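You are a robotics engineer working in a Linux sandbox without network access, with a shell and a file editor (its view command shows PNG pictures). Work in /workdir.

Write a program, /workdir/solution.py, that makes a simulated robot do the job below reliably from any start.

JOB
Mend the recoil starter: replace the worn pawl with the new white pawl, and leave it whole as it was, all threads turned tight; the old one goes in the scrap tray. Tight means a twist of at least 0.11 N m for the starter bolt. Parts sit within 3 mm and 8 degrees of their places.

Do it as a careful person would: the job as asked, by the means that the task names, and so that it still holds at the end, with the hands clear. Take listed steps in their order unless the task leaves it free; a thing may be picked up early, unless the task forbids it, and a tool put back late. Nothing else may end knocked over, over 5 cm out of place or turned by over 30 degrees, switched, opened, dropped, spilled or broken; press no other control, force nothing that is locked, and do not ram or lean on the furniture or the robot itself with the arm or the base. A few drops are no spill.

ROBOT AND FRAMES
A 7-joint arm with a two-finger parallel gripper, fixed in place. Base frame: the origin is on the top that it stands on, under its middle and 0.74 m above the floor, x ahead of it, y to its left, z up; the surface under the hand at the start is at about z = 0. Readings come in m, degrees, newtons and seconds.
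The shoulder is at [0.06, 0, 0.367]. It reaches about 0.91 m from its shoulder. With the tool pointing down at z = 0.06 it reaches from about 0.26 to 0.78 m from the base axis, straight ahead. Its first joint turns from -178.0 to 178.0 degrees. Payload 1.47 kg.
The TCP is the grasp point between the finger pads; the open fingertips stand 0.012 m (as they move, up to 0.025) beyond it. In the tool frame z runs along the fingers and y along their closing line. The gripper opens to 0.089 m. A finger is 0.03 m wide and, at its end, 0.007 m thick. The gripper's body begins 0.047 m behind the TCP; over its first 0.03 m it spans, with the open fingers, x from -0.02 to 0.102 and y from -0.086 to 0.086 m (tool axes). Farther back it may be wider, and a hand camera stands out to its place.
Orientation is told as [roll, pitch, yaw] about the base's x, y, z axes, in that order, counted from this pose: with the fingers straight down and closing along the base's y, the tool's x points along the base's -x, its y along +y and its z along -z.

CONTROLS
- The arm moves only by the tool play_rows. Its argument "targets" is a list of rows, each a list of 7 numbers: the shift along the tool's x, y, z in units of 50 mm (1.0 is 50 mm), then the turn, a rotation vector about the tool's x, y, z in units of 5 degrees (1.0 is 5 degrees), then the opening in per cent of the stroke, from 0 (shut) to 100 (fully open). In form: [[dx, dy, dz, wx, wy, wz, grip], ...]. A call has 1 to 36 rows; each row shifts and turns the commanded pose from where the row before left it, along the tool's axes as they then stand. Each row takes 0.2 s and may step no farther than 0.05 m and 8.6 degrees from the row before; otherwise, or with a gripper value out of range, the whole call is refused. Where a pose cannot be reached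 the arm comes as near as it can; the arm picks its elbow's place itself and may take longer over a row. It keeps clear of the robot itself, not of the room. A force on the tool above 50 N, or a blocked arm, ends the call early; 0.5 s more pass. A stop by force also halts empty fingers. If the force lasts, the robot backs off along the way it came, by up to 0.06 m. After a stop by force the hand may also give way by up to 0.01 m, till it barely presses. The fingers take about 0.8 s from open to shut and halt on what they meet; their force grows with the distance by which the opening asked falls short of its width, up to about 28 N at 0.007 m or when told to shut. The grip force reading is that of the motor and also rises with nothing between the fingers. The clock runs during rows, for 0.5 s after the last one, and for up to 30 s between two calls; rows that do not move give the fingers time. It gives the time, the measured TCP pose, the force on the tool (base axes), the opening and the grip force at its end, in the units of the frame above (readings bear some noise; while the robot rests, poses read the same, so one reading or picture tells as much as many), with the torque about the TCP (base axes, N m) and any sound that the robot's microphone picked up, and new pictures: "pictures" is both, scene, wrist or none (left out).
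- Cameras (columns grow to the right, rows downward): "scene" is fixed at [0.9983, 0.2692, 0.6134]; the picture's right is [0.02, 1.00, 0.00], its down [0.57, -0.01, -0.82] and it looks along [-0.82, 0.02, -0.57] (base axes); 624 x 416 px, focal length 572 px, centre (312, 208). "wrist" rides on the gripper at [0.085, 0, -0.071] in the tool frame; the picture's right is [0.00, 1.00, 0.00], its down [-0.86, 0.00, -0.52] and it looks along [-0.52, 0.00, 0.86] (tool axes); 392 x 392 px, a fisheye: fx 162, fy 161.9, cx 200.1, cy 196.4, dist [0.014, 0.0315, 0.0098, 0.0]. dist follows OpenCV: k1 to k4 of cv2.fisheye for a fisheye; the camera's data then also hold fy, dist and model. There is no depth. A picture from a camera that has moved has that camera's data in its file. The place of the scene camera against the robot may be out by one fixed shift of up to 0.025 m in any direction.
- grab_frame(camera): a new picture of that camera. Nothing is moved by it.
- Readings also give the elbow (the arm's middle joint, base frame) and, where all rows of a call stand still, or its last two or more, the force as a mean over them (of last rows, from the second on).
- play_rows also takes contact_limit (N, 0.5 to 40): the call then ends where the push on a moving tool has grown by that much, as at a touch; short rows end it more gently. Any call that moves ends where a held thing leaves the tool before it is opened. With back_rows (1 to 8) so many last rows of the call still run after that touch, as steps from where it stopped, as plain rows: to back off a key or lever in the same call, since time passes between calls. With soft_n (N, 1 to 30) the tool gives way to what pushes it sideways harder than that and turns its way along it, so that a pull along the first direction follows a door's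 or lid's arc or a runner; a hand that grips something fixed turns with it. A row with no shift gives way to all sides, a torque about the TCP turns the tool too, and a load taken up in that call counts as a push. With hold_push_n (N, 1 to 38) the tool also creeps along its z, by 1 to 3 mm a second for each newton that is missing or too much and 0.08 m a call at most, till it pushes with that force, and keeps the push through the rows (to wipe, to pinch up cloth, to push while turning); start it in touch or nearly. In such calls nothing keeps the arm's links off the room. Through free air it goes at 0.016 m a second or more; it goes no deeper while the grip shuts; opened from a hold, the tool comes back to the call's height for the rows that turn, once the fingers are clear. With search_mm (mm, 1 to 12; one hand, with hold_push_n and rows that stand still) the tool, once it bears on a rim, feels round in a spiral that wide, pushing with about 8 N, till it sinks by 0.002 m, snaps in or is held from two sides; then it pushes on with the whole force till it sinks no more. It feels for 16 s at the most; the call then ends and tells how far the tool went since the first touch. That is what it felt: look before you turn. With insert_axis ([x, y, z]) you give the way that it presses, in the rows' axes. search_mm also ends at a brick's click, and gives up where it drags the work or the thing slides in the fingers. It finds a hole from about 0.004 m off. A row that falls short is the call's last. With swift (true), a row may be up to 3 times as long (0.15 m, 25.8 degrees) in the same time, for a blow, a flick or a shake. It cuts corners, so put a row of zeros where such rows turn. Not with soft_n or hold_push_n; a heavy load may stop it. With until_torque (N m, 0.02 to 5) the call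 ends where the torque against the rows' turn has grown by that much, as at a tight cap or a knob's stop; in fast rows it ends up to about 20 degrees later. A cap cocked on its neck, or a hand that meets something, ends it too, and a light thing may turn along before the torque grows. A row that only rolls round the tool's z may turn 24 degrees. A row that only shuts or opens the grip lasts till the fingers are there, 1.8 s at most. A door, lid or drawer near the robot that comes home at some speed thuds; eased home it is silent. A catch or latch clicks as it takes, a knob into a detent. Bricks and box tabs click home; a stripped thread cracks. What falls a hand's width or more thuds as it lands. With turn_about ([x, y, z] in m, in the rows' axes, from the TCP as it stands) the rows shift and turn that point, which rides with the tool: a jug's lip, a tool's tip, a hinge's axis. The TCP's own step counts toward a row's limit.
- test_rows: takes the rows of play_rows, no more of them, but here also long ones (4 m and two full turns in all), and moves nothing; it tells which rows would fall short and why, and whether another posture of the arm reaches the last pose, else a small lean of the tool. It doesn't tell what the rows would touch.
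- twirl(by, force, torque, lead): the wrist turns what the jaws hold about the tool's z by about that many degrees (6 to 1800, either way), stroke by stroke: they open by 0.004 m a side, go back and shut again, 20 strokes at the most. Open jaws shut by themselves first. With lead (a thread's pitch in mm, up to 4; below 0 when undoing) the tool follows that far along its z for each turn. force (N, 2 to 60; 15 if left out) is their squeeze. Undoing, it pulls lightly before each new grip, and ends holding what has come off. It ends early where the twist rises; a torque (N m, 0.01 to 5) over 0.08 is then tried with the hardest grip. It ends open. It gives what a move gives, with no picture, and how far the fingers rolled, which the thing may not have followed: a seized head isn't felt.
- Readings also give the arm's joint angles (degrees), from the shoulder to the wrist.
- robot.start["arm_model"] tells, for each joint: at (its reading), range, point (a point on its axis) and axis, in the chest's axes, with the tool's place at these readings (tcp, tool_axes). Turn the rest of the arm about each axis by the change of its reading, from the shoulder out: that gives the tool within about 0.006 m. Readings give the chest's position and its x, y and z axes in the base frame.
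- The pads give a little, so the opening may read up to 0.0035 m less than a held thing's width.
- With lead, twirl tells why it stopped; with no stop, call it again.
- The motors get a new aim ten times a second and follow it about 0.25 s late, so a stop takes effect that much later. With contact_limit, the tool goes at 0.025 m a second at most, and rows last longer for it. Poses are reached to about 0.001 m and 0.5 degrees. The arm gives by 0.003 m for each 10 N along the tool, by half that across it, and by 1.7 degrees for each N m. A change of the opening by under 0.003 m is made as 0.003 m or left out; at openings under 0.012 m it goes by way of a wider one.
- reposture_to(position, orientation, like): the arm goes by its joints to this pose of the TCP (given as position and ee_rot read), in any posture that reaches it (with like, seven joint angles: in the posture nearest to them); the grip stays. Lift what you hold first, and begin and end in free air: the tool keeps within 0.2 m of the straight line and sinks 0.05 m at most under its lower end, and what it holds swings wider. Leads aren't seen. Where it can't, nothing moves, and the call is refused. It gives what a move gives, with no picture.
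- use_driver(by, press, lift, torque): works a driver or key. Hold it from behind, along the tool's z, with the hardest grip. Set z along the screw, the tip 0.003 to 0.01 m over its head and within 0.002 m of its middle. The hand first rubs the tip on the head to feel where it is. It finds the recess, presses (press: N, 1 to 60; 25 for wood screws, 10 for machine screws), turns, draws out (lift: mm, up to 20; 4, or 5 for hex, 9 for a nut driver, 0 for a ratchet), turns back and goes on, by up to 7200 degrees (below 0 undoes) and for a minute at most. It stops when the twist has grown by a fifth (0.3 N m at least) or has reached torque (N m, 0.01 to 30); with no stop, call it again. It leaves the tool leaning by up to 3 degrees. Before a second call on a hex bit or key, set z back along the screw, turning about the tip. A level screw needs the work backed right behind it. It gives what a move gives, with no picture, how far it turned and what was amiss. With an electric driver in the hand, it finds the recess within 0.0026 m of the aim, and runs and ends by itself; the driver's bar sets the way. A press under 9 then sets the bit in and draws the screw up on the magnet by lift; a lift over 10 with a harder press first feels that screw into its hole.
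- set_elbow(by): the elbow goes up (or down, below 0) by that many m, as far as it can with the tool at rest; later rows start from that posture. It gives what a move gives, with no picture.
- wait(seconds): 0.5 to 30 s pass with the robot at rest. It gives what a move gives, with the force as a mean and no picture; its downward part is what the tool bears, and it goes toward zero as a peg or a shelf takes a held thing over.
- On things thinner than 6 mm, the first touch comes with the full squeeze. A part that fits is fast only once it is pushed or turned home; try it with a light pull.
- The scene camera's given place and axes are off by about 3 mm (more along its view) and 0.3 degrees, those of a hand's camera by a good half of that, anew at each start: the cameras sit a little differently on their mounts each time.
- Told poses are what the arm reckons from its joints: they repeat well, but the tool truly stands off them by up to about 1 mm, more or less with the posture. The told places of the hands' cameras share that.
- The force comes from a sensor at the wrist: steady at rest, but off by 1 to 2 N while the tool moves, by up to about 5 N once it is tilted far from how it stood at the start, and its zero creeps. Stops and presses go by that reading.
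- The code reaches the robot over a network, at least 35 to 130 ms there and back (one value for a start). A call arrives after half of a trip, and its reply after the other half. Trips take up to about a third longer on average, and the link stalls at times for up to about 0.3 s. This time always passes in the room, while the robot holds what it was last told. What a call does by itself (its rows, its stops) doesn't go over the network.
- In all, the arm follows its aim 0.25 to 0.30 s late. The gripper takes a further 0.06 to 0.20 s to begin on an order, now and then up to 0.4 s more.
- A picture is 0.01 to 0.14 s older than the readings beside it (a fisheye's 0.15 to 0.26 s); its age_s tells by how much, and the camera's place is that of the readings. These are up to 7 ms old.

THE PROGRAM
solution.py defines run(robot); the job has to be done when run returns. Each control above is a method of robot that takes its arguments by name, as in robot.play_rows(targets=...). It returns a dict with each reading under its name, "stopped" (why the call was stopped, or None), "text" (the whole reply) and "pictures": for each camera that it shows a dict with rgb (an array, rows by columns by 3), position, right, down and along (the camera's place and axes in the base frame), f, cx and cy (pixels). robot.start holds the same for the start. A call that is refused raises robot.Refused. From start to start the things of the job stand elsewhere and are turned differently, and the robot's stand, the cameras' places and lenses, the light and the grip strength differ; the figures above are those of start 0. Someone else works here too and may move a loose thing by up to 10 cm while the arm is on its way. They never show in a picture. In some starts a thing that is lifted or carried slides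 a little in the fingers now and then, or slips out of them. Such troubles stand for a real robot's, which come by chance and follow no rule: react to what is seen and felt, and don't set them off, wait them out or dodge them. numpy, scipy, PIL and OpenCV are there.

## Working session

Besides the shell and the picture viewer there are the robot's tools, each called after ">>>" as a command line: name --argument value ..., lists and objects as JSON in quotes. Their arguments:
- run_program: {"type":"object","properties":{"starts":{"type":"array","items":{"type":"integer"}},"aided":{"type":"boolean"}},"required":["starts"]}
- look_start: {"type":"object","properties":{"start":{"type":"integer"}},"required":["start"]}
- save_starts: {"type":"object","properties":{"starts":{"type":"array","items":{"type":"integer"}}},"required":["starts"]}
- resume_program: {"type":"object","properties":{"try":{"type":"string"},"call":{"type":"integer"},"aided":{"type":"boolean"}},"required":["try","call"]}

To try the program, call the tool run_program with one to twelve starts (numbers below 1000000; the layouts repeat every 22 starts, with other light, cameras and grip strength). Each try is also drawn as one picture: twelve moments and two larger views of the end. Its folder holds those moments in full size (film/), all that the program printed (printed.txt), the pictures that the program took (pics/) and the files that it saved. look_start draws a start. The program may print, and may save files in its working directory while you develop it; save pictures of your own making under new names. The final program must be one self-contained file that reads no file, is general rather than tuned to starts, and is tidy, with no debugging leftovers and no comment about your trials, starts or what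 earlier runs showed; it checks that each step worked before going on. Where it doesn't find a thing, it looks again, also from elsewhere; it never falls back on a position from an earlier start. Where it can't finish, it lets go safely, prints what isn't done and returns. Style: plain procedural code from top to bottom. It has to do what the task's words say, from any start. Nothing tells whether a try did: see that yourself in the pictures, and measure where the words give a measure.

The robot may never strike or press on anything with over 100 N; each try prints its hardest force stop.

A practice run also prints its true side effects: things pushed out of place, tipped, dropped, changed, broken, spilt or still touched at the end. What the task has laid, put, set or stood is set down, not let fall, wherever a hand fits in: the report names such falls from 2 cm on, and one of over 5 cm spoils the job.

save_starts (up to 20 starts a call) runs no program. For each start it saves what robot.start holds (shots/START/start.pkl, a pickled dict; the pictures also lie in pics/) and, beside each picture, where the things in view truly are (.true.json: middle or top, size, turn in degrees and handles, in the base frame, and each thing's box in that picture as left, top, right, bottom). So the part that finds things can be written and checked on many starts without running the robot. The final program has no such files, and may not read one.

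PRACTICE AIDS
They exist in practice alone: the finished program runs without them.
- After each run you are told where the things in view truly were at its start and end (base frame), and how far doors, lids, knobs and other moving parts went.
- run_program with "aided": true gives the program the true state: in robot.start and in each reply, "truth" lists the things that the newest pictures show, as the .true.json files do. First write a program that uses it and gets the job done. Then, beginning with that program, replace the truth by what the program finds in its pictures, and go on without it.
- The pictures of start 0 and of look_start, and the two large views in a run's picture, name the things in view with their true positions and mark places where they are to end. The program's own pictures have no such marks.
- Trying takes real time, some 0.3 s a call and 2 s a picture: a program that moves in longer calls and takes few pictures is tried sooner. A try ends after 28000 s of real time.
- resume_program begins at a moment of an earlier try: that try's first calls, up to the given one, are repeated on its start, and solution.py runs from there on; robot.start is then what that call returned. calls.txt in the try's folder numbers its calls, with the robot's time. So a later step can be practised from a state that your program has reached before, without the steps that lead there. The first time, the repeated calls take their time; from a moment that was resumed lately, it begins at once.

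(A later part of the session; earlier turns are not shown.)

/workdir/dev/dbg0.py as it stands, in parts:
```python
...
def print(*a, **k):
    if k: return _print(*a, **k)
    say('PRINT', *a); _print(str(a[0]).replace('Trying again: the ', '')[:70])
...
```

>>> run_program --starts '[22,23,24,25,26,27,28,29,30,31,32,33]' --aided true

```text
start 22: the program ran to its end; ended at 619 s after 297 calls; force stops 0; side effects: none; picture: runs/029_start22/film.png
truly, at the start (base frame, m): recoil starter middle [0.244, 0.237, 0.031], turned 45.0 degrees; white pawl middle [0.332, 0.476, 0.011], turned 60.0 degrees; guide plate middle [0.238, 0.231, 0.051], turned 45.0 degrees; brake washer middle [0.238, 0.231, 0.059], turned 45.0 degrees; starter bolt middle [0.238, 0.231, 0.057], turned 45.0 degrees; scrap top [0.435, 0.513, 0.004], turned 36.0 degrees; starter leaflet middle [0.118, 0.499, 0.133], turned 38.0 degrees
truly, at the end (base frame, m): recoil starter middle [0.245, 0.238, 0.031], turned 42.0 degrees; white pawl middle [0.252, 0.26, 0.032], turned 44.0 degrees; guide plate middle [0.239, 0.233, 0.051], turned 42.0 degrees; brake washer middle [0.239, 0.233, 0.059], turned 42.0 degrees; starter bolt middle [0.239, 0.233, 0.057], turned 134.0 degrees; worn pawl middle [0.436, 0.515, 0.011], turned -34.0 degrees; scrap top [0.435, 0.513, 0.004], turned 36.0 degrees; starter leaflet middle [0.118, 0.499, 0.133], turned 38.0 degrees; pawl block middle [0.493, 0.381, 0.008], turned 36.0 degrees; scrap tray middle [0.435, 0.513, 0.015], turned 36.0 degrees
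The starter is mended.

start 23: the program ran to its end; ended at 722 s after 363 calls; force stops 0; side effects: none; picture: runs/029_start23/film.png
truly, at the start (base frame, m): recoil starter middle [0.483, 0.21, 0.031], turned 112.0 degrees; white pawl middle [0.283, 0.196, 0.011], turned 94.0 degrees; guide plate middle [0.486, 0.203, 0.051], turned 112.0 degrees; brake washer middle [0.486, 0.203, 0.059], turned 112.0 degrees; starter bolt middle [0.486, 0.203, 0.057], turned 112.0 degrees; scrap top [0.211, 0.287, 0.004], turned -28.0 degrees; starter leaflet middle [0.471, -0.056, 0.133], turned 175.0 degrees; scrap tray middle [0.211, 0.287, 0.015], turned -28.0 degrees
truly, at the end (base frame, m): recoil starter middle [0.481, 0.212, 0.031], turned 108.0 degrees; white pawl middle [0.504, 0.18, 0.032], turned -72.0 degrees; guide plate middle [0.483, 0.204, 0.051], turned 108.0 degrees; brake washer middle [0.484, 0.204, 0.059], turned 108.0 degrees; starter bolt middle [0.484, 0.204, 0.057], turned -135.0 degrees; worn pawl middle [0.213, 0.285, 0.011], turned -130.0 degrees; scrap top [0.211, 0.287, 0.004], turned -28.0 degrees; starter leaflet middle [0.471, -0.056, 0.133], turned 175.0 degrees; scrap tray middle [0.211, 0.287, 0.015], turned -28.0 degrees; length of timber middle [0.765, -0.053, 0.019], turned -96.0 degrees; pawl block middle [0.079, 0.279, 0.008], turned 177.0 degrees
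pawl is not in the fingers
The starter is mended.

start 24: the program ran to its end; ended at 772 s after 378 calls; force stops 0; side effects: none; picture: runs/029_start24/film.png
truly, at the start (base frame, m): recoil starter middle [0.305, 0.154, 0.031], turned -7.0 degrees; white pawl middle [0.589, 0.101, 0.011], turned 150.0 degrees; guide plate middle [0.297, 0.156, 0.051], turned -7.0 degrees; brake washer middle [0.297, 0.156, 0.059], turned -7.0 degrees; starter bolt middle [0.297, 0.156, 0.057], turned -7.0 degrees; scrap top [0.598, 0.297, 0.004], turned 11.0 degrees; pawl block middle [0.596, 0.154, 0.008], turned 11.0 degrees; scrap tray middle [0.598, 0.297, 0.015], turned 11.0 degrees; starter leaflet middle [0.281, 0.461, 0.133], turned 27.0 degrees
truly, at the end (base frame, m): recoil starter middle [0.306, 0.155, 0.031], turned -8.0 degrees; white pawl middle [0.328, 0.164, 0.032], turned -7.0 degrees; guide plate middle [0.298, 0.157, 0.051], turned -8.0 degrees; brake washer middle [0.298, 0.156, 0.059], turned -9.0 degrees; starter bolt middle [0.298, 0.156, 0.057], turned 114.0 degrees; worn pawl middle [0.591, 0.308, 0.01], turned 22.0 degrees; scrap top [0.598, 0.297, 0.004], turned 11.0 degrees; starter leaflet middle [0.281, 0.461, 0.133], turned 27.0 degrees; pawl block middle [0.596, 0.154, 0.008], turned 11.0 degrees; scrap tray middle [0.598, 0.297, 0.015], turned 11.0 degrees
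Trying again: a place is out of reach
Trying again: a place is out of reach
The starter is mended.

start 25: the program ran to its end; ended at 832 s after 423 calls; force stops 0; side effects: pressed on small bench with the arm or base; picture: runs/029_start25/film.png
truly, at the start (base frame, m): recoil starter middle [0.409, 0.254, 0.031], turned 164.0 degrees; white pawl middle [0.448, 0.254, 0.032], turned -16.0 degrees; white pawl middle [0.37, 0.124, 0.011], turned 69.0 degrees; guide plate middle [0.417, 0.251, 0.051], turned 164.0 degrees; brake washer middle [0.417, 0.251, 0.059], turned 164.0 degrees; starter bolt middle [0.417, 0.251, 0.057], turned 164.0 degrees; scrap top [0.183, 0.207, 0.004], turned 88.0 degrees; starter leaflet middle [0.39, -0.129, 0.133], turned 160.0 degrees
truly, at the end (base frame, m): recoil starter middle [0.409, 0.254, 0.031], turned 164.0 degrees; white pawl middle [0.448, 0.255, 0.032], turned -16.0 degrees; white pawl middle [0.386, 0.248, 0.032], turned 164.0 degrees; guide plate middle [0.417, 0.251, 0.051], turned 164.0 degrees; brake washer middle [0.417, 0.251, 0.06], turned 164.0 degrees; starter bolt middle [0.513, 0.147, 0.011], turned 123.0 degrees; worn pawl middle [0.185, 0.198, 0.01], turned -154.0 degrees; scrap top [0.183, 0.207, 0.004], turned 88.0 degrees; pawl block middle [0.076, 0.261, 0.008], turned 177.0 degrees; scrap tray middle [0.183, 0.207, 0.015], turned 88.0 degrees
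bolt slipped from the fingers
bolt is not in the fingers
bolt is not in the fingers
bolt is not in the fingers
bolt is not in the fingers
bolt does not go into its place
arm was stopped on its way: stopped in row 11: the arm was blocked (up
Not done: put the bolt in, tighten the bolt

start 26: the program ran to its end; ended at 712 s after 359 calls; force stops 0; side effects: none; picture: runs/029_start26/film.png
truly, at the start (base frame, m): recoil starter middle [0.284, 0.329, 0.031], turned 41.0 degrees; white pawl middle [0.428, 0.234, 0.011], turned 147.0 degrees; guide plate middle [0.278, 0.324, 0.051], turned 41.0 degrees; brake washer middle [0.278, 0.324, 0.059], turned 41.0 degrees; starter bolt middle [0.278, 0.324, 0.057], turned 41.0 degrees; scrap top [0.456, 0.523, 0.004], turned 34.0 degrees; pawl block middle [0.51, 0.391, 0.008], turned 34.0 degrees; scrap tray middle [0.456, 0.523, 0.015], turned 34.0 degrees; starter leaflet middle [0.007, 0.518, 0.133], turned 36.0 degrees
truly, at the end (base frame, m): recoil starter middle [0.284, 0.33, 0.031], turned 41.0 degrees; white pawl middle [0.292, 0.353, 0.032], turned 41.0 degrees; guide plate middle [0.277, 0.325, 0.051], turned 40.0 degrees; brake washer middle [0.278, 0.325, 0.059], turned 38.0 degrees; starter bolt middle [0.278, 0.325, 0.057], turned 139.0 degrees; worn pawl middle [0.458, 0.524, 0.011], turned -35.0 degrees; scrap top [0.456, 0.523, 0.004], turned 34.0 degrees; pawl block middle [0.509, 0.391, 0.008], turned 34.0 degrees; scrap tray middle [0.456, 0.523, 0.015], turned 34.0 degrees; starter leaflet middle [0.007, 0.518, 0.133], turned 36.0 degrees
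pawl is not in the fingers
washer slipped from the fingers
bolt slipped from the fingers
The starter is mended.

start 27: the program ran to its end; ended at 647 s after 343 calls; force stops 0; side effects: none; picture: runs/029_start27/film.png
truly, at the start (base frame, m): recoil starter middle [0.232, 0.251, 0.031], turned 1.0 degrees; white pawl middle [0.371, 0.406, 0.011], turned -60.0 degrees; guide plate middle [0.224, 0.251, 0.051], turned 1.0 degrees; brake washer middle [0.224, 0.251, 0.059], turned 1.0 degrees; starter bolt middle [0.224, 0.251, 0.057], turned 1.0 degrees; worn pawl middle [0.253, 0.263, 0.032], turned 1.0 degrees; scrap top [0.437, 0.547, 0.004], turned 35.0 degrees; starter leaflet middle [0.123, 0.612, 0.133], turned 35.0 degrees; pawl block middle [0.493, 0.416, 0.008], turned 35.0 degrees
truly, at the end (base frame, m): recoil starter middle [0.233, 0.248, 0.031], turned 1.0 degrees; white pawl middle [0.253, 0.261, 0.032], turned 3.0 degrees; guide plate middle [0.225, 0.248, 0.051], turned 1.0 degrees; brake washer middle [0.224, 0.248, 0.059], turned -1.0 degrees; starter bolt middle [0.225, 0.248, 0.057], turned 140.0 degrees; worn pawl middle [0.437, 0.548, 0.011], turned -33.0 degrees; scrap top [0.437, 0.547, 0.004], turned 35.0 degrees; pawl block middle [0.494, 0.416, 0.008], turned 36.0 degrees; starter leaflet middle [0.123, 0.612, 0.133], turned 35.0 degrees; scrap tray middle [0.437, 0.547, 0.015], turned 35.0 degrees
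washer slipped from the fingers
The starter is mended.

start 28: the program ran to its end; ended at 484 s after 537 calls; force stops 0; side effects: none; picture: runs/029_start28/film.png
truly, at the start (base frame, m): recoil starter middle [0.295, 0.364, 0.031], turned -8.0 degrees; white pawl middle [0.256, 0.358, 0.032], turned 172.0 degrees; white pawl middle [0.602, 0.495, 0.011], turned 87.0 degrees; guide plate middle [0.287, 0.366, 0.051], turned -8.0 degrees; brake washer middle [0.287, 0.366, 0.059], turned -8.0 degrees; starter bolt middle [0.287, 0.366, 0.057], turned -8.0 degrees; scrap top [0.445, 0.586, 0.004], turned 37.0 degrees; starter leaflet middle [0.007, 0.49, 0.133], turned 32.0 degrees; length of timber middle [-0.237, 0.279, 0.019], turned 124.0 degrees
truly, at the end (base frame, m): recoil starter middle [0.295, 0.364, 0.031], turned -8.0 degrees; white pawl middle [0.506, 0.366, 0.011], turned -50.0 degrees; guide plate middle [0.287, 0.366, 0.051], turned -8.0 degrees; brake washer middle [0.287, 0.366, 0.059], turned -8.0 degrees; starter bolt middle [0.287, 0.366, 0.057], turned -8.0 degrees; worn pawl middle [0.317, 0.373, 0.032], turned -8.0 degrees; scrap top [0.445, 0.586, 0.004], turned 37.0 degrees; pawl block middle [0.504, 0.456, 0.008], turned 37.0 degrees; scrap tray middle [0.445, 0.586, 0.015], turned 37.0 degrees
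CRASH RecursionError('maximum recursion depth exceeded')

start 29: the program ran to its end; ended at 648 s after 329 calls; force stops 0; side effects: none; picture: runs/029_start29/film.png
truly, at the start (base frame, m): recoil starter middle [0.377, 0.257, 0.031], turned 35.0 degrees; white pawl middle [0.576, 0.325, 0.011], turned 83.0 degrees; guide plate middle [0.371, 0.252, 0.051], turned 35.0 degrees; brake washer middle [0.371, 0.252, 0.059], turned 35.0 degrees; starter bolt middle [0.371, 0.252, 0.057], turned 35.0 degrees; scrap top [0.497, 0.511, 0.004], turned 31.0 degrees; pawl block middle [0.543, 0.375, 0.008], turned 31.0 degrees; scrap tray middle [0.497, 0.511, 0.015], turned 31.0 degrees
truly, at the end (base frame, m): recoil starter middle [0.377, 0.257, 0.031], turned 34.0 degrees; white pawl middle [0.388, 0.279, 0.032], turned 34.0 degrees; guide plate middle [0.37, 0.253, 0.051], turned 34.0 degrees; brake washer middle [0.37, 0.253, 0.059], turned 35.0 degrees; starter bolt middle [0.37, 0.253, 0.057], turned 123.0 degrees; worn pawl middle [0.498, 0.513, 0.011], turned -39.0 degrees; scrap top [0.497, 0.511, 0.004], turned 31.0 degrees; pawl block middle [0.543, 0.375, 0.008], turned 31.0 degrees; scrap tray middle [0.497, 0.511, 0.015], turned 31.0 degrees; starter leaflet middle [0.038, 0.533, 0.133], turned 23.0 degrees
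The starter is mended.

start 30: the program ran to its end; ended at 855 s after 440 calls; force stops 0; side effects: none; picture: runs/029_start30/film.png
truly, at the start (base frame, m): recoil starter middle [0.302, 0.331, 0.031], turned 31.0 degrees; white pawl middle [0.276, 0.302, 0.032], turned -149.0 degrees; white pawl middle [0.547, 0.359, 0.011], turned -172.0 degrees; guide plate middle [0.295, 0.327, 0.051], turned 31.0 degrees; brake washer middle [0.295, 0.327, 0.059], turned 31.0 degrees; starter bolt middle [0.295, 0.327, 0.057], turned 31.0 degrees; scrap top [0.43, 0.542, 0.004], turned 37.0 degrees
truly, at the end (base frame, m): recoil starter middle [0.301, 0.331, 0.031], turned 30.0 degrees; white pawl middle [0.313, 0.352, 0.032], turned 30.0 degrees; guide plate middle [0.294, 0.328, 0.051], turned 30.0 degrees; brake washer middle [0.294, 0.327, 0.059], turned 30.0 degrees; starter bolt middle [0.294, 0.327, 0.057], turned 138.0 degrees; worn pawl middle [0.42, 0.55, 0.01], turned 48.0 degrees; scrap top [0.43, 0.542, 0.004], turned 37.0 degrees; pawl block middle [0.49, 0.413, 0.008], turned 37.0 degrees; scrap tray middle [0.43, 0.542, 0.015], turned 37.0 degrees; starter leaflet middle [-0.017, 0.468, 0.133], turned 26.0 degrees
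pawl slipped from the fingers
pawl does not go into its place
The starter is mended.

start 31: the program ran to its end; ended at 636 s after 321 calls; force stops 0; side effects: none; picture: runs/029_start31/film.png
truly, at the start (base frame, m): recoil starter middle [0.028, -0.239, 0.031], turned -97.0 degrees; white pawl middle [0.021, -0.201, 0.032], turned 83.0 degrees; white pawl middle [0.099, -0.68, 0.011], turned 111.0 degrees; guide plate middle [0.029, -0.231, 0.051], turned -97.0 degrees; brake washer middle [0.029, -0.231, 0.059], turned -97.0 degrees; starter bolt middle [0.029, -0.231, 0.057], turned -97.0 degrees; worn pawl middle [0.037, -0.262, 0.032], turned -97.0 degrees; scrap top [0.1, -0.51, 0.004], turned 1.0 degrees; pawl block middle [0.016, -0.615, 0.008], turned -91.0 degrees; scrap tray middle [0.1, -0.51, 0.015], turned 1.0 degrees; starter leaflet middle [0.333, -0.37, 0.133], turned -97.0 degrees
truly, at the end (base frame, m): recoil starter middle [0.027, -0.238, 0.031], turned -98.0 degrees; white pawl middle [0.021, -0.199, 0.032], turned 82.0 degrees; white pawl middle [0.036, -0.26, 0.032], turned -97.0 degrees; guide plate middle [0.028, -0.229, 0.051], turned -99.0 degrees; brake washer middle [0.028, -0.23, 0.059], turned -99.0 degrees; starter bolt middle [0.028, -0.23, 0.057], turned 42.0 degrees; worn pawl middle [0.099, -0.511, 0.011], turned -174.0 degrees; scrap tray middle [0.1, -0.51, 0.015], turned 1.0 degrees; starter leaflet middle [0.333, -0.37, 0.133], turned -97.0 degrees; pawl block middle [0.017, -0.616, 0.008], turned -91.0 degrees; length of timber middle [0.332, 0.078, 0.019], turned -4.0 degrees
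plate does not come away
The starter is mended.

start 32: the program ran to its end; ended at 645 s after 300 calls; force stops 0; side effects: none; picture: runs/029_start32/film.png
truly, at the start (base frame, m): recoil starter middle [0.13, -0.223, 0.031], turned -48.0 degrees; white pawl middle [0.514, -0.603, 0.011], turned 73.0 degrees; guide plate middle [0.125, -0.217, 0.051], turned -48.0 degrees; brake washer middle [0.125, -0.217, 0.059], turned -48.0 degrees; starter bolt middle [0.125, -0.217, 0.057], turned -48.0 degrees; worn pawl middle [0.153, -0.23, 0.032], turned -48.0 degrees; scrap top [0.372, -0.277, 0.004], turned 115.0 degrees; scrap tray middle [0.372, -0.277, 0.015], turned 115.0 degrees; starter leaflet middle [0.591, -0.084, 0.133], turned -60.0 degrees; pawl block middle [0.365, -0.521, 0.008], turned -59.0 degrees
truly, at the end (base frame, m): recoil starter middle [0.13, -0.222, 0.031], turned -48.0 degrees; white pawl middle [0.153, -0.229, 0.032], turned -49.0 degrees; guide plate middle [0.124, -0.215, 0.051], turned -48.0 degrees; brake washer middle [0.124, -0.216, 0.059], turned -49.0 degrees; starter bolt middle [0.124, -0.216, 0.057], turned 69.0 degrees; worn pawl middle [0.37, -0.276, 0.011], turned 34.0 degrees; scrap top [0.372, -0.277, 0.004], turned 115.0 degrees; scrap tray middle [0.372, -0.277, 0.015], turned 115.0 degrees; pawl block middle [0.365, -0.521, 0.008], turned -59.0 degrees
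The starter is mended.

start 33: the program ran to its end; ended at 726 s after 361 calls; force stops 0; side effects: none; picture: runs/029_start33/film.png
truly, at the start (base frame, m): recoil starter middle [0.367, 0.055, 0.031], turned -20.0 degrees; white pawl middle [0.328, 0.057, 0.032], turned 160.0 degrees; white pawl middle [0.739, 0.06, 0.011], turned -110.0 degrees; guide plate middle [0.359, 0.058, 0.051], turned -20.0 degrees; brake washer middle [0.359, 0.058, 0.059], turned -20.0 degrees; starter bolt middle [0.359, 0.058, 0.057], turned -20.0 degrees; scrap top [0.691, 0.169, 0.004], turned -1.0 degrees
truly, at the end (base frame, m): recoil starter middle [0.367, 0.055, 0.031], turned -21.0 degrees; white pawl middle [0.392, 0.059, 0.032], turned -21.0 degrees; guide plate middle [0.36, 0.058, 0.051], turned -21.0 degrees; brake washer middle [0.36, 0.058, 0.059], turned -22.0 degrees; starter bolt middle [0.36, 0.058, 0.057], turned 90.0 degrees; worn pawl middle [0.692, 0.17, 0.011], turned -74.0 degrees; scrap top [0.691, 0.169, 0.004], turned -1.0 degrees; pawl block middle [0.66, 0.03, 0.008], turned 0.0 degrees; starter leaflet middle [0.471, 0.413, 0.133], turned 0.0 degrees; scrap tray middle [0.691, 0.169, 0.015], turned -1.0 degrees
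The starter is mended.
```

```bash
cd /workdir
for d in runs/028_start* runs/029_start*; do for f in $d/fall_*.pkl; do [ -f $f ] && cp $f keep/fall/$(basename $d | sed 's/_start/_/')_$(basename $f | sed 's/fall_//'); done; done
cat > lq <<'E'
#!/bin/bash
# lq run pattern before after [nth]: log around a line, with joints
n=$(grep -n "$2" runs/$1/log.txt | sed -n "${5:-1}p" | cut -d: -f1)
sed -n "$((n-$3>0?n-$3:1)),$((n+$4))p" runs/$1/log.txt | sed 's/err \[[^]]*\]//; s/ M [-0-9.]* w/ w/; s/: the force on the tool changed.*//; s/,//g; s/  */ /g; s/\[ /[/g' | cut -c1-${6:-170}
E
chmod +x lq; ./lq 029_start28 Traceback 12 0; echo; ./lq 029_start24 PRINT 9 16
```

```text
 #537 play 484.4 [0.5165 0.3604 0.0991] [-106.9 0. ] F [0.1 0.0 0.0] w 0.024 q [-16 81 79 95 -82 78 -176] 
 #537 play 484.4 [0.5165 0.3604 0.0991] [-106.9 0. ] F [0.1 0.0 0.0] w 0.024 q [-16 81 79 95 -82 78 -176] 
 #537 play 484.4 [0.5165 0.3604 0.0991] [-106.9 0. ] F [0.1 0.0 0.0] w 0.024 q [-16 81 79 95 -82 78 -176] 
 #537 play 484.4 [0.5165 0.3604 0.0991] [-106.9 0. ] F [0.1 0.0 0.0] w 0.024 q [-16 81 79 95 -82 78 -176] 
 #537 play 484.4 [0.5165 0.3604 0.0991] [-106.9 0. ] F [0.1 0.0 0.0] w 0.024 q [-16 81 79 95 -82 78 -176] 
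 #537 play 484.4 [0.5165 0.3604 0.0991] [-106.9 0. ] F [0.1 0.0 0.0] w 0.024 q [-16 81 79 95 -82 78 -176] 
 #537 play 484.4 [0.5165 0.3604 0.0991] [-106.9 0. ] F [0.1 0.0 0.0] w 0.024 q [-16 81 79 95 -82 78 -176] 
 #537 play 484.4 [0.5165 0.3604 0.0991] [-106.9 0. ] F [0.1 0.0 0.0] w 0.024 q [-16 81 79 95 -82 78 -176] 
 #537 play 484.4 [0.5165 0.3604 0.0991] [-106.9 0. ] F [0.1 0.0 0.0] w 0.024 q [-16 81 79 95 -82 78 -176] 
 #537 play 484.4 [0.5165 0.3604 0.0991] [-106.9 0. ] F [0.1 0.0 0.0] w 0.024 q [-16 81 79 95 -82 78 -176] 
 #537 play 484.4 [0.5165 0.3604 0.0991] [-106.9 0. ] F [0.1 0.0 0.0] w 0.024 q [-16 81 79 95 -82 78 -176] 
 #537 play 484.4 [0.5165 0.3604 0.0991] [-106.9 0. ] F [0.1 0.0 0.0] w 0.024 q [-16 81 79 95 -82 78 -176] 
Traceback (most recent call last):

#35 take pawl [0.5884 0.1025 0.006 330.6584 180. ] [0.5806 0.0885 0.0251 420.6584 0. ] 0.0120
 #36 play[3] 70.6 [0.5811 0.088 0.025] [60.7 0. ] F [-0.1 0.2 0.8] w 0.0236 q [165 -46 -156 110 -35 31 -27] stopped in row 10
 #37 play 71.5 [0.5809 0.0886 0.0262] [60.7 0. ] F [0.0 0.1 0.0] w 0.0236 q [164 -47 -155 110 -37 31 -26] 
#37 shut_on pawl [0.5884 0.1025 0.0058 330.6584 180. ] 0.0120
 #38 set_opening 72.7 [0.581 0.0883 0.0261] [60.7 0. ] F [0.0 0.1 -0.1] w 0.0124 q [164 -47 -155 110 -37 31 -26] 
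 #39 play[5] 73.9 [0.5802 0.088 0.0408] [60.7 0. ] F [-0.2 0.1 0.0] w 0.0124 q [159 -46 -149 111 -41 35 -24] 
#39 set_down [0.506 0.1137 0.0262 -151.2137 0. ]
 #40 play 80.4 [0.5071 0.1114 0.0571] [-147. -0.] F [0.1 0.0 0.0] w 0.0124 q [175 -31 -164 129 -21 22 176] 
 #41 play[8] 81.4 [0.5086 0.1106 0.0548] [-148.2 -0. ] F [-0.2 0.2 -0.2] w 0.0124 q [175 -32 -163 128 -20 23 176] 
PRINT Trying again: a place is out of reach
#41 free_hand
 #42 play[5] 82.8 [0.5084 0.111 0.0753] [-148.2 -0. ] F [0.2 0.0 -0.1] w 0.0124 q [174 -28 -162 129 -20 25 176] 
#42 park
#42 set_down [0.4068 0.2409 0.0262 34.7778 0. ]
 #43 play 89.2 [0.4064 0.2408 0.0745] [34.8 -0. ] F [0.0 0.1 0.3] w 0.0124 q [152 -44 -122 133 -65 41 45] 
 #44 play[8] 91.0 [0.4062 0.2408 0.0459] [34.8 0. ] F [-0.1 0.1 0.2] w 0.0124 q [156 -48 -127 131 -70 39 48] 
 #46 play[3.0] 94.6 [0.4065 0.2422 0.026] [34.8 -0. ] F [-0.1 0.4 0.8] w 0.0124 q [166 -44 -138 130 -66 31 47] stopped in row 9
#46 let_go
 #47 set_opening 95.7 [0.4058 0.2412 0.026] [34.8 -0. ] F [0.0 -0.1 0.3] w 0.024 q [165 -44 -138 131 -66 31 47] 
 #48 play 96.9 [0.4065 0.2408 0.0506] [34.8 -0. ] F [0.0 0.3 0.1] w 0.024 q [160 -43 -131 132 -64 35 45] 
 #49 play[8] 99.9 [0.4062 0.241 0.1107] [34.8 -0. ] F [-0.2 0.2 -0.1] w 0.024 q [150 -36 -118 135 -54 40 38] 
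#49 gather pawl
 #50 set_opening 101.6 [0.4062 0.2409 0.1106] [34.8 -0. ] F [-0.2 0.2 -0.1] w 0.0888 q [150 -36 -118 135 -54 40 38] 
#50 locate pawl
 #51 play 103.7 [0.3917 0.2063 0.1295] [31.8 0. ] F [-0.2 0.3 0.0] w 0.0888 q [137 -29 -110 142 -48 38 35] 
 #54 play 107.0 [0.3326 0.2343 0.1284] [40.7 0. ] F [0.0 0.2 0.1] w 0.0888 q [154 -10 -116 151 -20 26 15] 
```

```bash
cd /workdir; for s in 24 28; do echo == $s; grep -E "^ +#[0-9]+ (play|spin)" runs/029_start$s/log.txt | sed 's/err .* q / q /; s/,//g; s/  */ /g; s/: the force.*//' | uniq | head -26 | cut -c1-130; done
```

```text
== 24
 #1 play 1.2 [0.4439 0.1411 0.339] [180. 0.] q [97 -34 -65 126 -32 73 -133] 
 #5 play 10.7 [0.4436 0.2253 0.3103] [75.5 -0. ] q [64 -4 -33 124 -3 60 -43] 
 #7 play 12.5 [0.494 0.226 0.3099] [75.5 0. ] q [61 6 -34 114 4 61 -51] 
 #9 play 14.5 [0.4436 0.2754 0.3098] [75.5 0. ] q [65 2 -30 118 1 61 -40] 
 #11 play 18.5 [0.4438 0.2261 0.3095] [-14.5 -0. ] q [59 -4 -28 124 -2 59 46] 
 #13 play 20.3 [0.4939 0.226 0.3097] [-14.5 -0. ] q [56 5 -30 114 3 61 40] 
 #15 play 22.2 [0.4441 0.2756 0.3099] [-14.5 -0. ] q [60 2 -25 118 1 60 49] 
 #17 play 27.6 [0.2994 0.1555 0.1494] [-87. 0.] q [48 -14 -18 166 -9 28 127] 
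 #19 play 31.7 [0.2995 0.1556 0.1045] [-6.9 -0. ] q [66 -2 -35 166 -4 15 42] 
 #20 play[8] 32.5 [0.2998 0.1561 0.1003] [-7. 0.] q [67 0 -34 166 0 14 40] 
 #22 play 36.7 [0.2997 0.1561 0.1501] [73. 0.] q [76 -19 -49 165 -28 31 -20] 
 #24 play 40.8 [0.2995 0.1558 0.1049] [153.1 0. ] q [112 -9 -87 165 -30 18 -99] 
 #25 play[8] 41.7 [0.2997 0.156 0.1] [153. -0.] q [121 -7 -95 165 -26 16 -102] 
 #28 play 56.6 [0.6532 0.0231 0.0998] [129.4 0. ] q [151 -50 -142 95 -39 49 -104] 
 #29 play[8] 57.5 [0.6543 0.0239 0.0988] [129.5 -0. ] q [151 -50 -142 95 -39 49 -104] 
 #33 play 64.3 [0.5804 0.0879 0.0982] [60.7 -0. ] q [159 -37 -148 113 -32 38 -30] 
 #34 play[8] 66.5 [0.5806 0.0881 0.0602] [60.7 0. ] q [154 -46 -143 111 -45 39 -22] 
 #36 play[3] 70.6 [0.5811 0.088 0.025] [60.7 0. ] q [165 -46 -156 110 -35 31 -27] stopped in row 10
 #37 play 71.5 [0.5809 0.0886 0.0262] [60.7 0. ] q [164 -47 -155 110 -37 31 -26] 
 #39 play[5] 73.9 [0.5802 0.088 0.0408] [60.7 0. ] q [159 -46 -149 111 -41 35 -24] 
 #40 play 80.4 [0.5071 0.1114 0.0571] [-147. -0.] q [175 -31 -164 129 -21 22 176] 
 #41 play[8] 81.4 [0.5086 0.1106 0.0548] [-148.2 -0. ] q [175 -32 -163 128 -20 23 176] 
 #42 play[5] 82.8 [0.5084 0.111 0.0753] [-148.2 -0. ] q [174 -28 -162 129 -20 25 176] 
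 #43 play 89.2 [0.4064 0.2408 0.0745] [34.8 -0. ] q [152 -44 -122 133 -65 41 45] 
 #44 play[8] 91.0 [0.4062 0.2408 0.0459] [34.8 0. ] q [156 -48 -127 131 -70 39 48] 
 #46 play[3.0] 94.6 [0.4065 0.2422 0.026] [34.8 -0. ] q [166 -44 -138 130 -66 31 47] stopped in row 9
== 28
 #1 play 1.4 [-0.0274 0.3907 0.3104] [180. 0.] q [96 -12 6 133 2 60 -79] 
 #4 play 9.3 [0.3503 0.4672 0.3093] [103.2 -0. ] q [71 17 -15 99 5 65 -48] 
 #6 play 10.9 [0.4001 0.4674 0.3102] [103.1 0. ] q [67 22 -15 91 6 67 -54] 
 #8 play 12.8 [0.3502 0.5172 0.3101] [103.1 0. ] q [71 25 -13 87 6 69 -46] 
 #10 play 16.7 [0.3503 0.4674 0.3098] [13.1 0. ] q [84 18 -29 99 10 65 39] 
 #12 play 18.4 [0.4002 0.467 0.3102] [13.1 0. ] q [78 24 -29 92 12 68 33] 
 #14 play 20.2 [0.35 0.5171 0.31] [13.1 0. ] q [81 27 -26 87 12 69 40] 
 #16 play 23.7 [0.3502 0.4676 0.3102] [-61.9 0. ] q [93 20 -40 99 14 66 111] 
 #18 play 25.4 [0.4 0.4674 0.3102] [-61.9 0. ] q [87 27 -41 91 18 69 104] 
 #20 play 27.3 [0.3505 0.5172 0.31] [-61.9 0. ] q [90 30 -38 86 19 71 111] 
 #22 play 31.8 [0.2869 0.362 0.1496] [-62. 0.] q [100 14 -41 137 17 33 108] 
 #24 play 35.6 [0.2864 0.3621 0.1052] [18. 0.] q [85 19 -25 138 18 26 27] 
 #25 play[8] 36.6 [0.2863 0.3624 0.0998] [18. 0.] q [84 20 -24 137 19 25 26] 
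 #27 play 40.5 [0.2865 0.362 0.1497] [98. -0.] q [74 11 -16 138 6 32 -44] 
 #29 play 44.3 [0.2863 0.3616 0.105] [178. -0.] q [67 18 -9 138 6 25 -124] 
 #30 play[8] 45.3 [0.2862 0.3618 0.1004] [178. 0.] q [67 18 -8 138 6 24 -125] 
 #33 play 60.0 [0.6159 0.4239 0.1001] [103.4 -0. ] q [47 66 -20 54 21 63 -74] 
 #34 play[8] 60.8 [0.616 0.4241 0.0989] [103.4 0. ] q [47 66 -20 54 21 63 -74] 
 #37 play 67.3 [0.5978 0.4949 0.0987] [-2.4 15. ] q [67 71 -41 59 34 51 35] 
 #38 play[8] 69.5 [0.5975 0.4944 0.0623] [-2.4 15. ] q [66 76 -42 57 37 49 35] 
 #40 play[3] 73.5 [0.5977 0.4952 0.0284] [-2.4 15. ] q [54 74 -17 55 7 43 48] stopped in row 10
 #41 play 74.2 [0.5977 0.495 0.029] [-2.4 15. ] q [54 74 -17 55 7 43 48] 
 #43 play[5] 76.8 [0.598 0.4943 0.0445] [-2.4 15. ] q [54 72 -17 57 7 43 48] 
 #44 play 84.7 [0.5098 0.3687 0.0587] [-140.6 15. ] q [15 62 36 77 -34 68 -162] 
 #45 play[8] 85.7 [0.5096 0.3681 0.0483] [-140.6 15. ] q [15 63 35 77 -34 67 -162] 
 #46 play[3.0] 88.1 [0.5096 0.3695 0.029] [-140.6 15. ] q [16 65 34 75 -35 66 -162] stopped in row 9
```

```bash
cd /workdir && cat > dev/qs.py <<'E'
import re,sys,glob,numpy as np
for d in sorted(glob.glob('runs/%s_*'%sys.argv[1])):
    L=[(int(m[1]),eval(m[2])) for m in re.finditer(r'#(\d+) .* q (\[.*?\])',open(d+'/log.txt').read())]
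    n=np.array([l[0] for l in L]); q=np.array([l[1] for l in L])
    i=np.argmax(abs(q[:,2]))
    print(d[5:],'first',q[0,:3],'max q3 #%d'%n[i],q[i],'frac>60 %.2f'%np.mean(abs(q[:,2])>60),'q7',abs(q[:,6]).max(),'q5',abs(q[:,4]).max(),'min q6',q[:,5].min())
E
python3 dev/qs.py '02[689]'; ./lq 029_start25 'PRINT Trying again: the arm' 14 8; ./lg 029_start25 'STEP insert' ZZZ | grep -E "PRINT|T starter|= (spot|find)|take|set_opening.* w 0.0(0|1[0-8]|2[01])|H bolt" | sed 's/err .* w / w /' | cut -c1-130 | head -60
```

```text
026_start0 first [36  3  7] max q3 #120 [-51  41  90 159 -68  45 -96] frac>60 0.08 q7 148 q5 73 min q6 7
026_start12 first [33  4  7] max q3 #31 [ 50  36 -48 126  45  37   9] frac>60 0.00 q7 153 q5 51 min q6 10
026_start13 first [-65 -26   4] max q3 #45 [ 145  -52 -160   96  -42  100  170] frac>60 0.94 q7 174 q5 91 min q6 8
026_start15 first [ 6  3 21] max q3 #240 [-116    9  128  167  -21   20 -105] frac>60 0.13 q7 152 q5 70 min q6 7
026_start18 first [ 46 -14   6] max q3 #59 [100  11 -69 153  27  25  77] frac>60 0.00 q7 147 q5 53 min q6 10
026_start19 first [-67 -12   4] max q3 #220 [ 11 -30 -77 168 -60  34 -83] frac>60 0.02 q7 153 q5 63 min q6 2
026_start3 first [10  4 21] max q3 #135 [-141  -44  164  105   20   34  -13] frac>60 0.73 q7 164 q5 78 min q6 12
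026_start5 first [ 95 -15   7] max q3 #23 [ 127    4  -68  162   12   17 -128] frac>60 0.01 q7 152 q5 47 min q6 9
028_start1 first [ 65 -24   6] max q3 #132 [-68 -16 164 160  43   6 -62] frac>60 0.53 q7 157 q5 73 min q6 1
028_start14 first [20  2 14] max q3 #31 [ 71  40 -64 135  60  42  48] frac>60 0.00 q7 150 q5 67 min q6 5
028_start16 first [-48 -22   5] max q3 #157 [   5  -28  -70  168  -53   34 -101] frac>60 0.02 q7 162 q5 63 min q6 4
028_start17 first [ 95 -32 -66] max q3 #25 [  87   -6  -67  169  -23   15 -104] frac>60 0.01 q7 167 q5 58 min q6 4
028_start7 first [ 9  4 22] max q3 #404 [ 96  21 -53 142  35  30 107] frac>60 0.00 q7 168 q5 50 min q6 7
028_start8 first [ 57 -10   6] max q3 #43 [ 88  54 -50 114  62  45 125] frac>60 0.00 q7 144 q5 62 min q6 17
029_start22 first [ 70 -17   6] max q3 #207 [-105  -37  162  127   32   20  -23] frac>60 0.62 q7 166 q5 67 min q6 10
029_start23 first [ 70 -32 -39] max q3 #262 [-66 -14 163 162  42   6 -60] frac>60 0.50 q7 162 q5 74 min q6 -2
029_start24 first [ 97 -34 -65] max q3 #32 [ 169  -43 -164   96  -16   43 -117] frac>60 0.15 q7 176 q5 72 min q6 7
029_start25 first [ 63 -29 -53] max q3 #299 [-11  26  81 163 -65  28  30] frac>60 0.02 q7 175 q5 83 min q6 1
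029_start26 first [ 41 -22   7] max q3 #72 [ -17   67   44   90    9   76 -130] frac>60 0.00 q7 146 q5 54 min q6 9
029_start27 first [ 49 -25   7] max q3 #109 [-21   3  75 163 -10  16 -87] frac>60 0.02 q7 150 q5 46 min q6 9
029_start28 first [ 96 -12   6] max q3 #537 [ -16   81   79   95  -82   78 -176] frac>60 0.94 q7 176 q5 82 min q6 24
029_start29 first [35  4  7] max q3 #322 [ 95  21 -52 142  35  30 102] frac>60 0.00 q7 156 q5 51 min q6 12
029_start30 first [ 58 -38 -30] max q3 #433 [108  20 -50 142  32  29 103] frac>60 0.00 q7 148 q5 54 min q6 3
029_start31 first [-94  13  -3] max q3 #247 [  64  -55 -153   88  -31   45   17] frac>60 0.16 q7 162 q5 71 min q6 3
029_start32 first [-48 -22   9] max q3 #160 [ 113  -29 -159  139  -36   17   42] frac>60 0.20 q7 169 q5 70 min q6 2
029_start33 first [-46 -16   6] max q3 #106 [-127  -33  167  133   27   16 -138] frac>60 0.71 q7 168 q5 64 min q6 12
 #410 play 800.6 [0.2451 0.166 0.1288] [179.1 0. ] F [0.1 -0.1 0.3] w 0.0887 q [6 -20 47 172 35 26 -161] 
#411 spot_fallen bolt . [0.1824 0.206 0. 87.4622 0. ]
 T starter bolt [0.513 0.147 0.011] 123.0 101 [-0.006 0.029]
 = spot_fallen ([0.3156 0.277 0.0665 236.6816 108. ] 0.0591)
#411 find bolt
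 #413 play 812.8 [0.4517 0.0877 0.1051] [156.3 0. ] F [-0.2 -0.1 0.2] w 0.0887 q [-24 18 34 142 -23 25 -127] 
 #414 play[8] 813.9 [0.4513 0.0877 0.0993] [156.2 -0. ] F [-0.3 -0.1 -0.2] w 0.0887 q [-23 19 32 142 -25 24 -126] 
#415 recognise bolt . [0.374 0.122 0.01 0. 0. ] 0.1400
 #416 play 816.8 [0.6046 0.0973 0.0995] [151.4 -0. ] F [-0.2 -0.2 -0.1] w 0.0887 q [-15 39 27 107 -26 40 -124] 
 #417 play[8] 817.6 [0.6044 0.0974 0.0995] [151.4 0. ] F [-0.1 -0.3 -0.1] w 0.0887 q [-15 39 27 108 -26 40 -124] 
#418 recognise bolt . [0.53 0.138 0.01 0. 0. ] 0.1400
 #420 play 826.8 [0.0575 0.1643 0.1199] [-108.1 15. ] F [-0.3 0.1 0.1] w 0.0887 q [77 -22 14 177 14 40 -175] 
#421 recognise bolt . [0.038 0.104 0.01 0. 0. ] 0.1400
 #422 play 831.0 [0.058 0.1769 0.3097] [-108.3 8.4] F [-0.3 -0.4 -0.2] w 0.0887 q [92 -56 -4 160 0 84 -161] stopped in row 11: the arm was blocked (upper arm on something
PRINT Trying again: the arm was stopped on its way: stopped in row 11: the arm was blocked (upper arm on something outside); the commanded pose is now the measured one
 T recoil starter [0.409 0.254 0.031] 164.0 0 [0.0 0.061]
 T starter bolt [0.513 0.147 0.011] 123.0 101 [-0.006 0.029]
STEP free_hand call 422
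#422 free_hand
 #423 play[8] 831.8 [0.058 0.177 0.3096] [-108.3 8.4] F [-0.4 0.1 0.1] w 0.0887 q [92 -56 -4 160 0 84 -161] 
 T recoil starter [0.409 0.254 0.031] 164.0 0 [0.0 0.061]
PRINT Not done: put the bolt in tighten the bolt
#223 take bolt [ 0.0786 0.2708 0.027 491.1991 0. ] [ 0.0786 0.2708 0.0572 461.1991 0. ] 0.0140
 #225 set_opening 432.9 [0.0784, 0.2709, 0.0568] [101.2 0. ]  w 0.0139 
PRINT Trying again: the bolt slipped from the fingers
 #228 set_opening 436.5 [0.1036, 0.2832, 0.1274] [106.3 0. ]  w 0.0081 
 T starter bolt [0.109, 0.259, 0.016] 91.0 27 [-0.004, 0.037]
 = spot_fallen ([ 0.1074 0.2586 0.0215 -19.4391 0. ], 0.4657)
#239 take bolt [ 0.1074 0.2586 0.0215 -19.4391 0. ] [ 0.1074 0.2586 0.0516 85.5609 -0. ] 0.0140
PRINT Trying again: the bolt is not in the fingers
 #242 set_opening 464.3 [0.1068, 0.2635, 0.0597] [85.6 0. ]  w 0.0075 
 T starter bolt [0.111, 0.261, 0.016] 112.0 27 [-0.005, 0.037]
 = spot_fallen ([ 0.109 0.2606 0.026 81.1899 0. ], 0.5402)
#253 take bolt [ 0.109 0.2606 0.026 81.1899 0. ] [ 0.109 0.2606 0.0562 81.1899 0. ] 0.0140
PRINT Trying again: the bolt is not in the fingers
 #256 set_opening 497.0 [0.1083, 0.2623, 0.0594] [81.2 -0. ]  w 0.0075 
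 T starter bolt [0.109, 0.26, 0.016] 111.0 27 [-0.005, 0.038]
 = spot_fallen ([ 0.1065 0.2595 0.0253 -37.7686 0. ], 0.4811)
#267 take bolt [ 0.1065 0.2595 0.0253 -37.7686 0. ] [ 0.1065 0.2595 0.0555 82.2314 -0. ] 0.0140
PRINT Trying again: the bolt is not in the fingers
 #270 set_opening 528.4 [0.1057, 0.2627, 0.0595] [82.2 0. ]  w 0.0081 
 T starter bolt [0.109, 0.26, 0.016] 111.0 27 [-0.005, 0.038]
 = spot_fallen ([ 0.1063 0.2602 0.0259 86.7962 0. ], 0.5058)
#281 take bolt [ 0.1063 0.2602 0.0259 86.7962 0. ] [ 0.1063 0.2602 0.0561 101.7962 0. ] 0.0140
PRINT Trying again: the bolt is not in the fingers
 #284 set_opening 559.1 [0.1062, 0.2619, 0.0589] [101.8 0. ]  w 0.0081 
 T starter bolt [0.108, 0.262, 0.016] 130.0 27 [-0.005, 0.038]
 = spot_fallen ([ 0.1059 0.2612 0.0217 -78.7354 0. ], 0.3587)
#295 take bolt [ 0.1059 0.2612 0.0217 -78.7354 0. ] [ 0.1059 0.2612 0.0519 71.2646 -0. ] 0.0140
 #297 set_opening 588.9 [0.1066, 0.2613, 0.0523] [71.3 0. ]  w 0.0168 
 H bolt [ 0.0781 0.2709 0.0629 -49.0354 -0.0627] [([0.08, 0.271, 0.056], 133.0, 26)]
PRINT Trying again: the bolt does not go into its place
 T starter bolt [0.513, 0.147, 0.011] 123.0 101 [-0.006, 0.029]
 = spot_fallen ([ 0.3667 0.2957 0.02 20.9869 108. ], 0.3253)
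 T starter bolt [0.513, 0.147, 0.011] 123.0 101 [-0.006, 0.029]
 = spot_fallen ([ 0.5056 0.1509 0.0151 378.9717 108. ], 0.3657)
 T starter bolt [0.513, 0.147, 0.011] 123.0 101 [-0.006, 0.029]
 = spot_fallen ([ 0.5082 0.1448 0.0139 24.296 108. ], 0.3665)
 T starter bolt [0.513, 0.147, 0.011] 123.0 101 [-0.006, 0.029]
 = spot_fallen ([ 0.3747 0.2984 0.0157 345.9625 108. ], 0.3092)
 T starter bolt [0.513, 0.147, 0.011] 123.0 101 [-0.006, 0.029]
 = spot_fallen ([ 0.3156 0.277 0.0665 236.6816 108. ], 0.0591)
PRINT Trying again: the arm was stopped on its way: stopped in row 11: the arm was blocked (upper arm on something outside); the c
 T starter bolt [0.513, 0.147, 0.011] 123.0 101 [-0.006, 0.029]
PRINT Not done: put the bolt in, tighten the bolt
```

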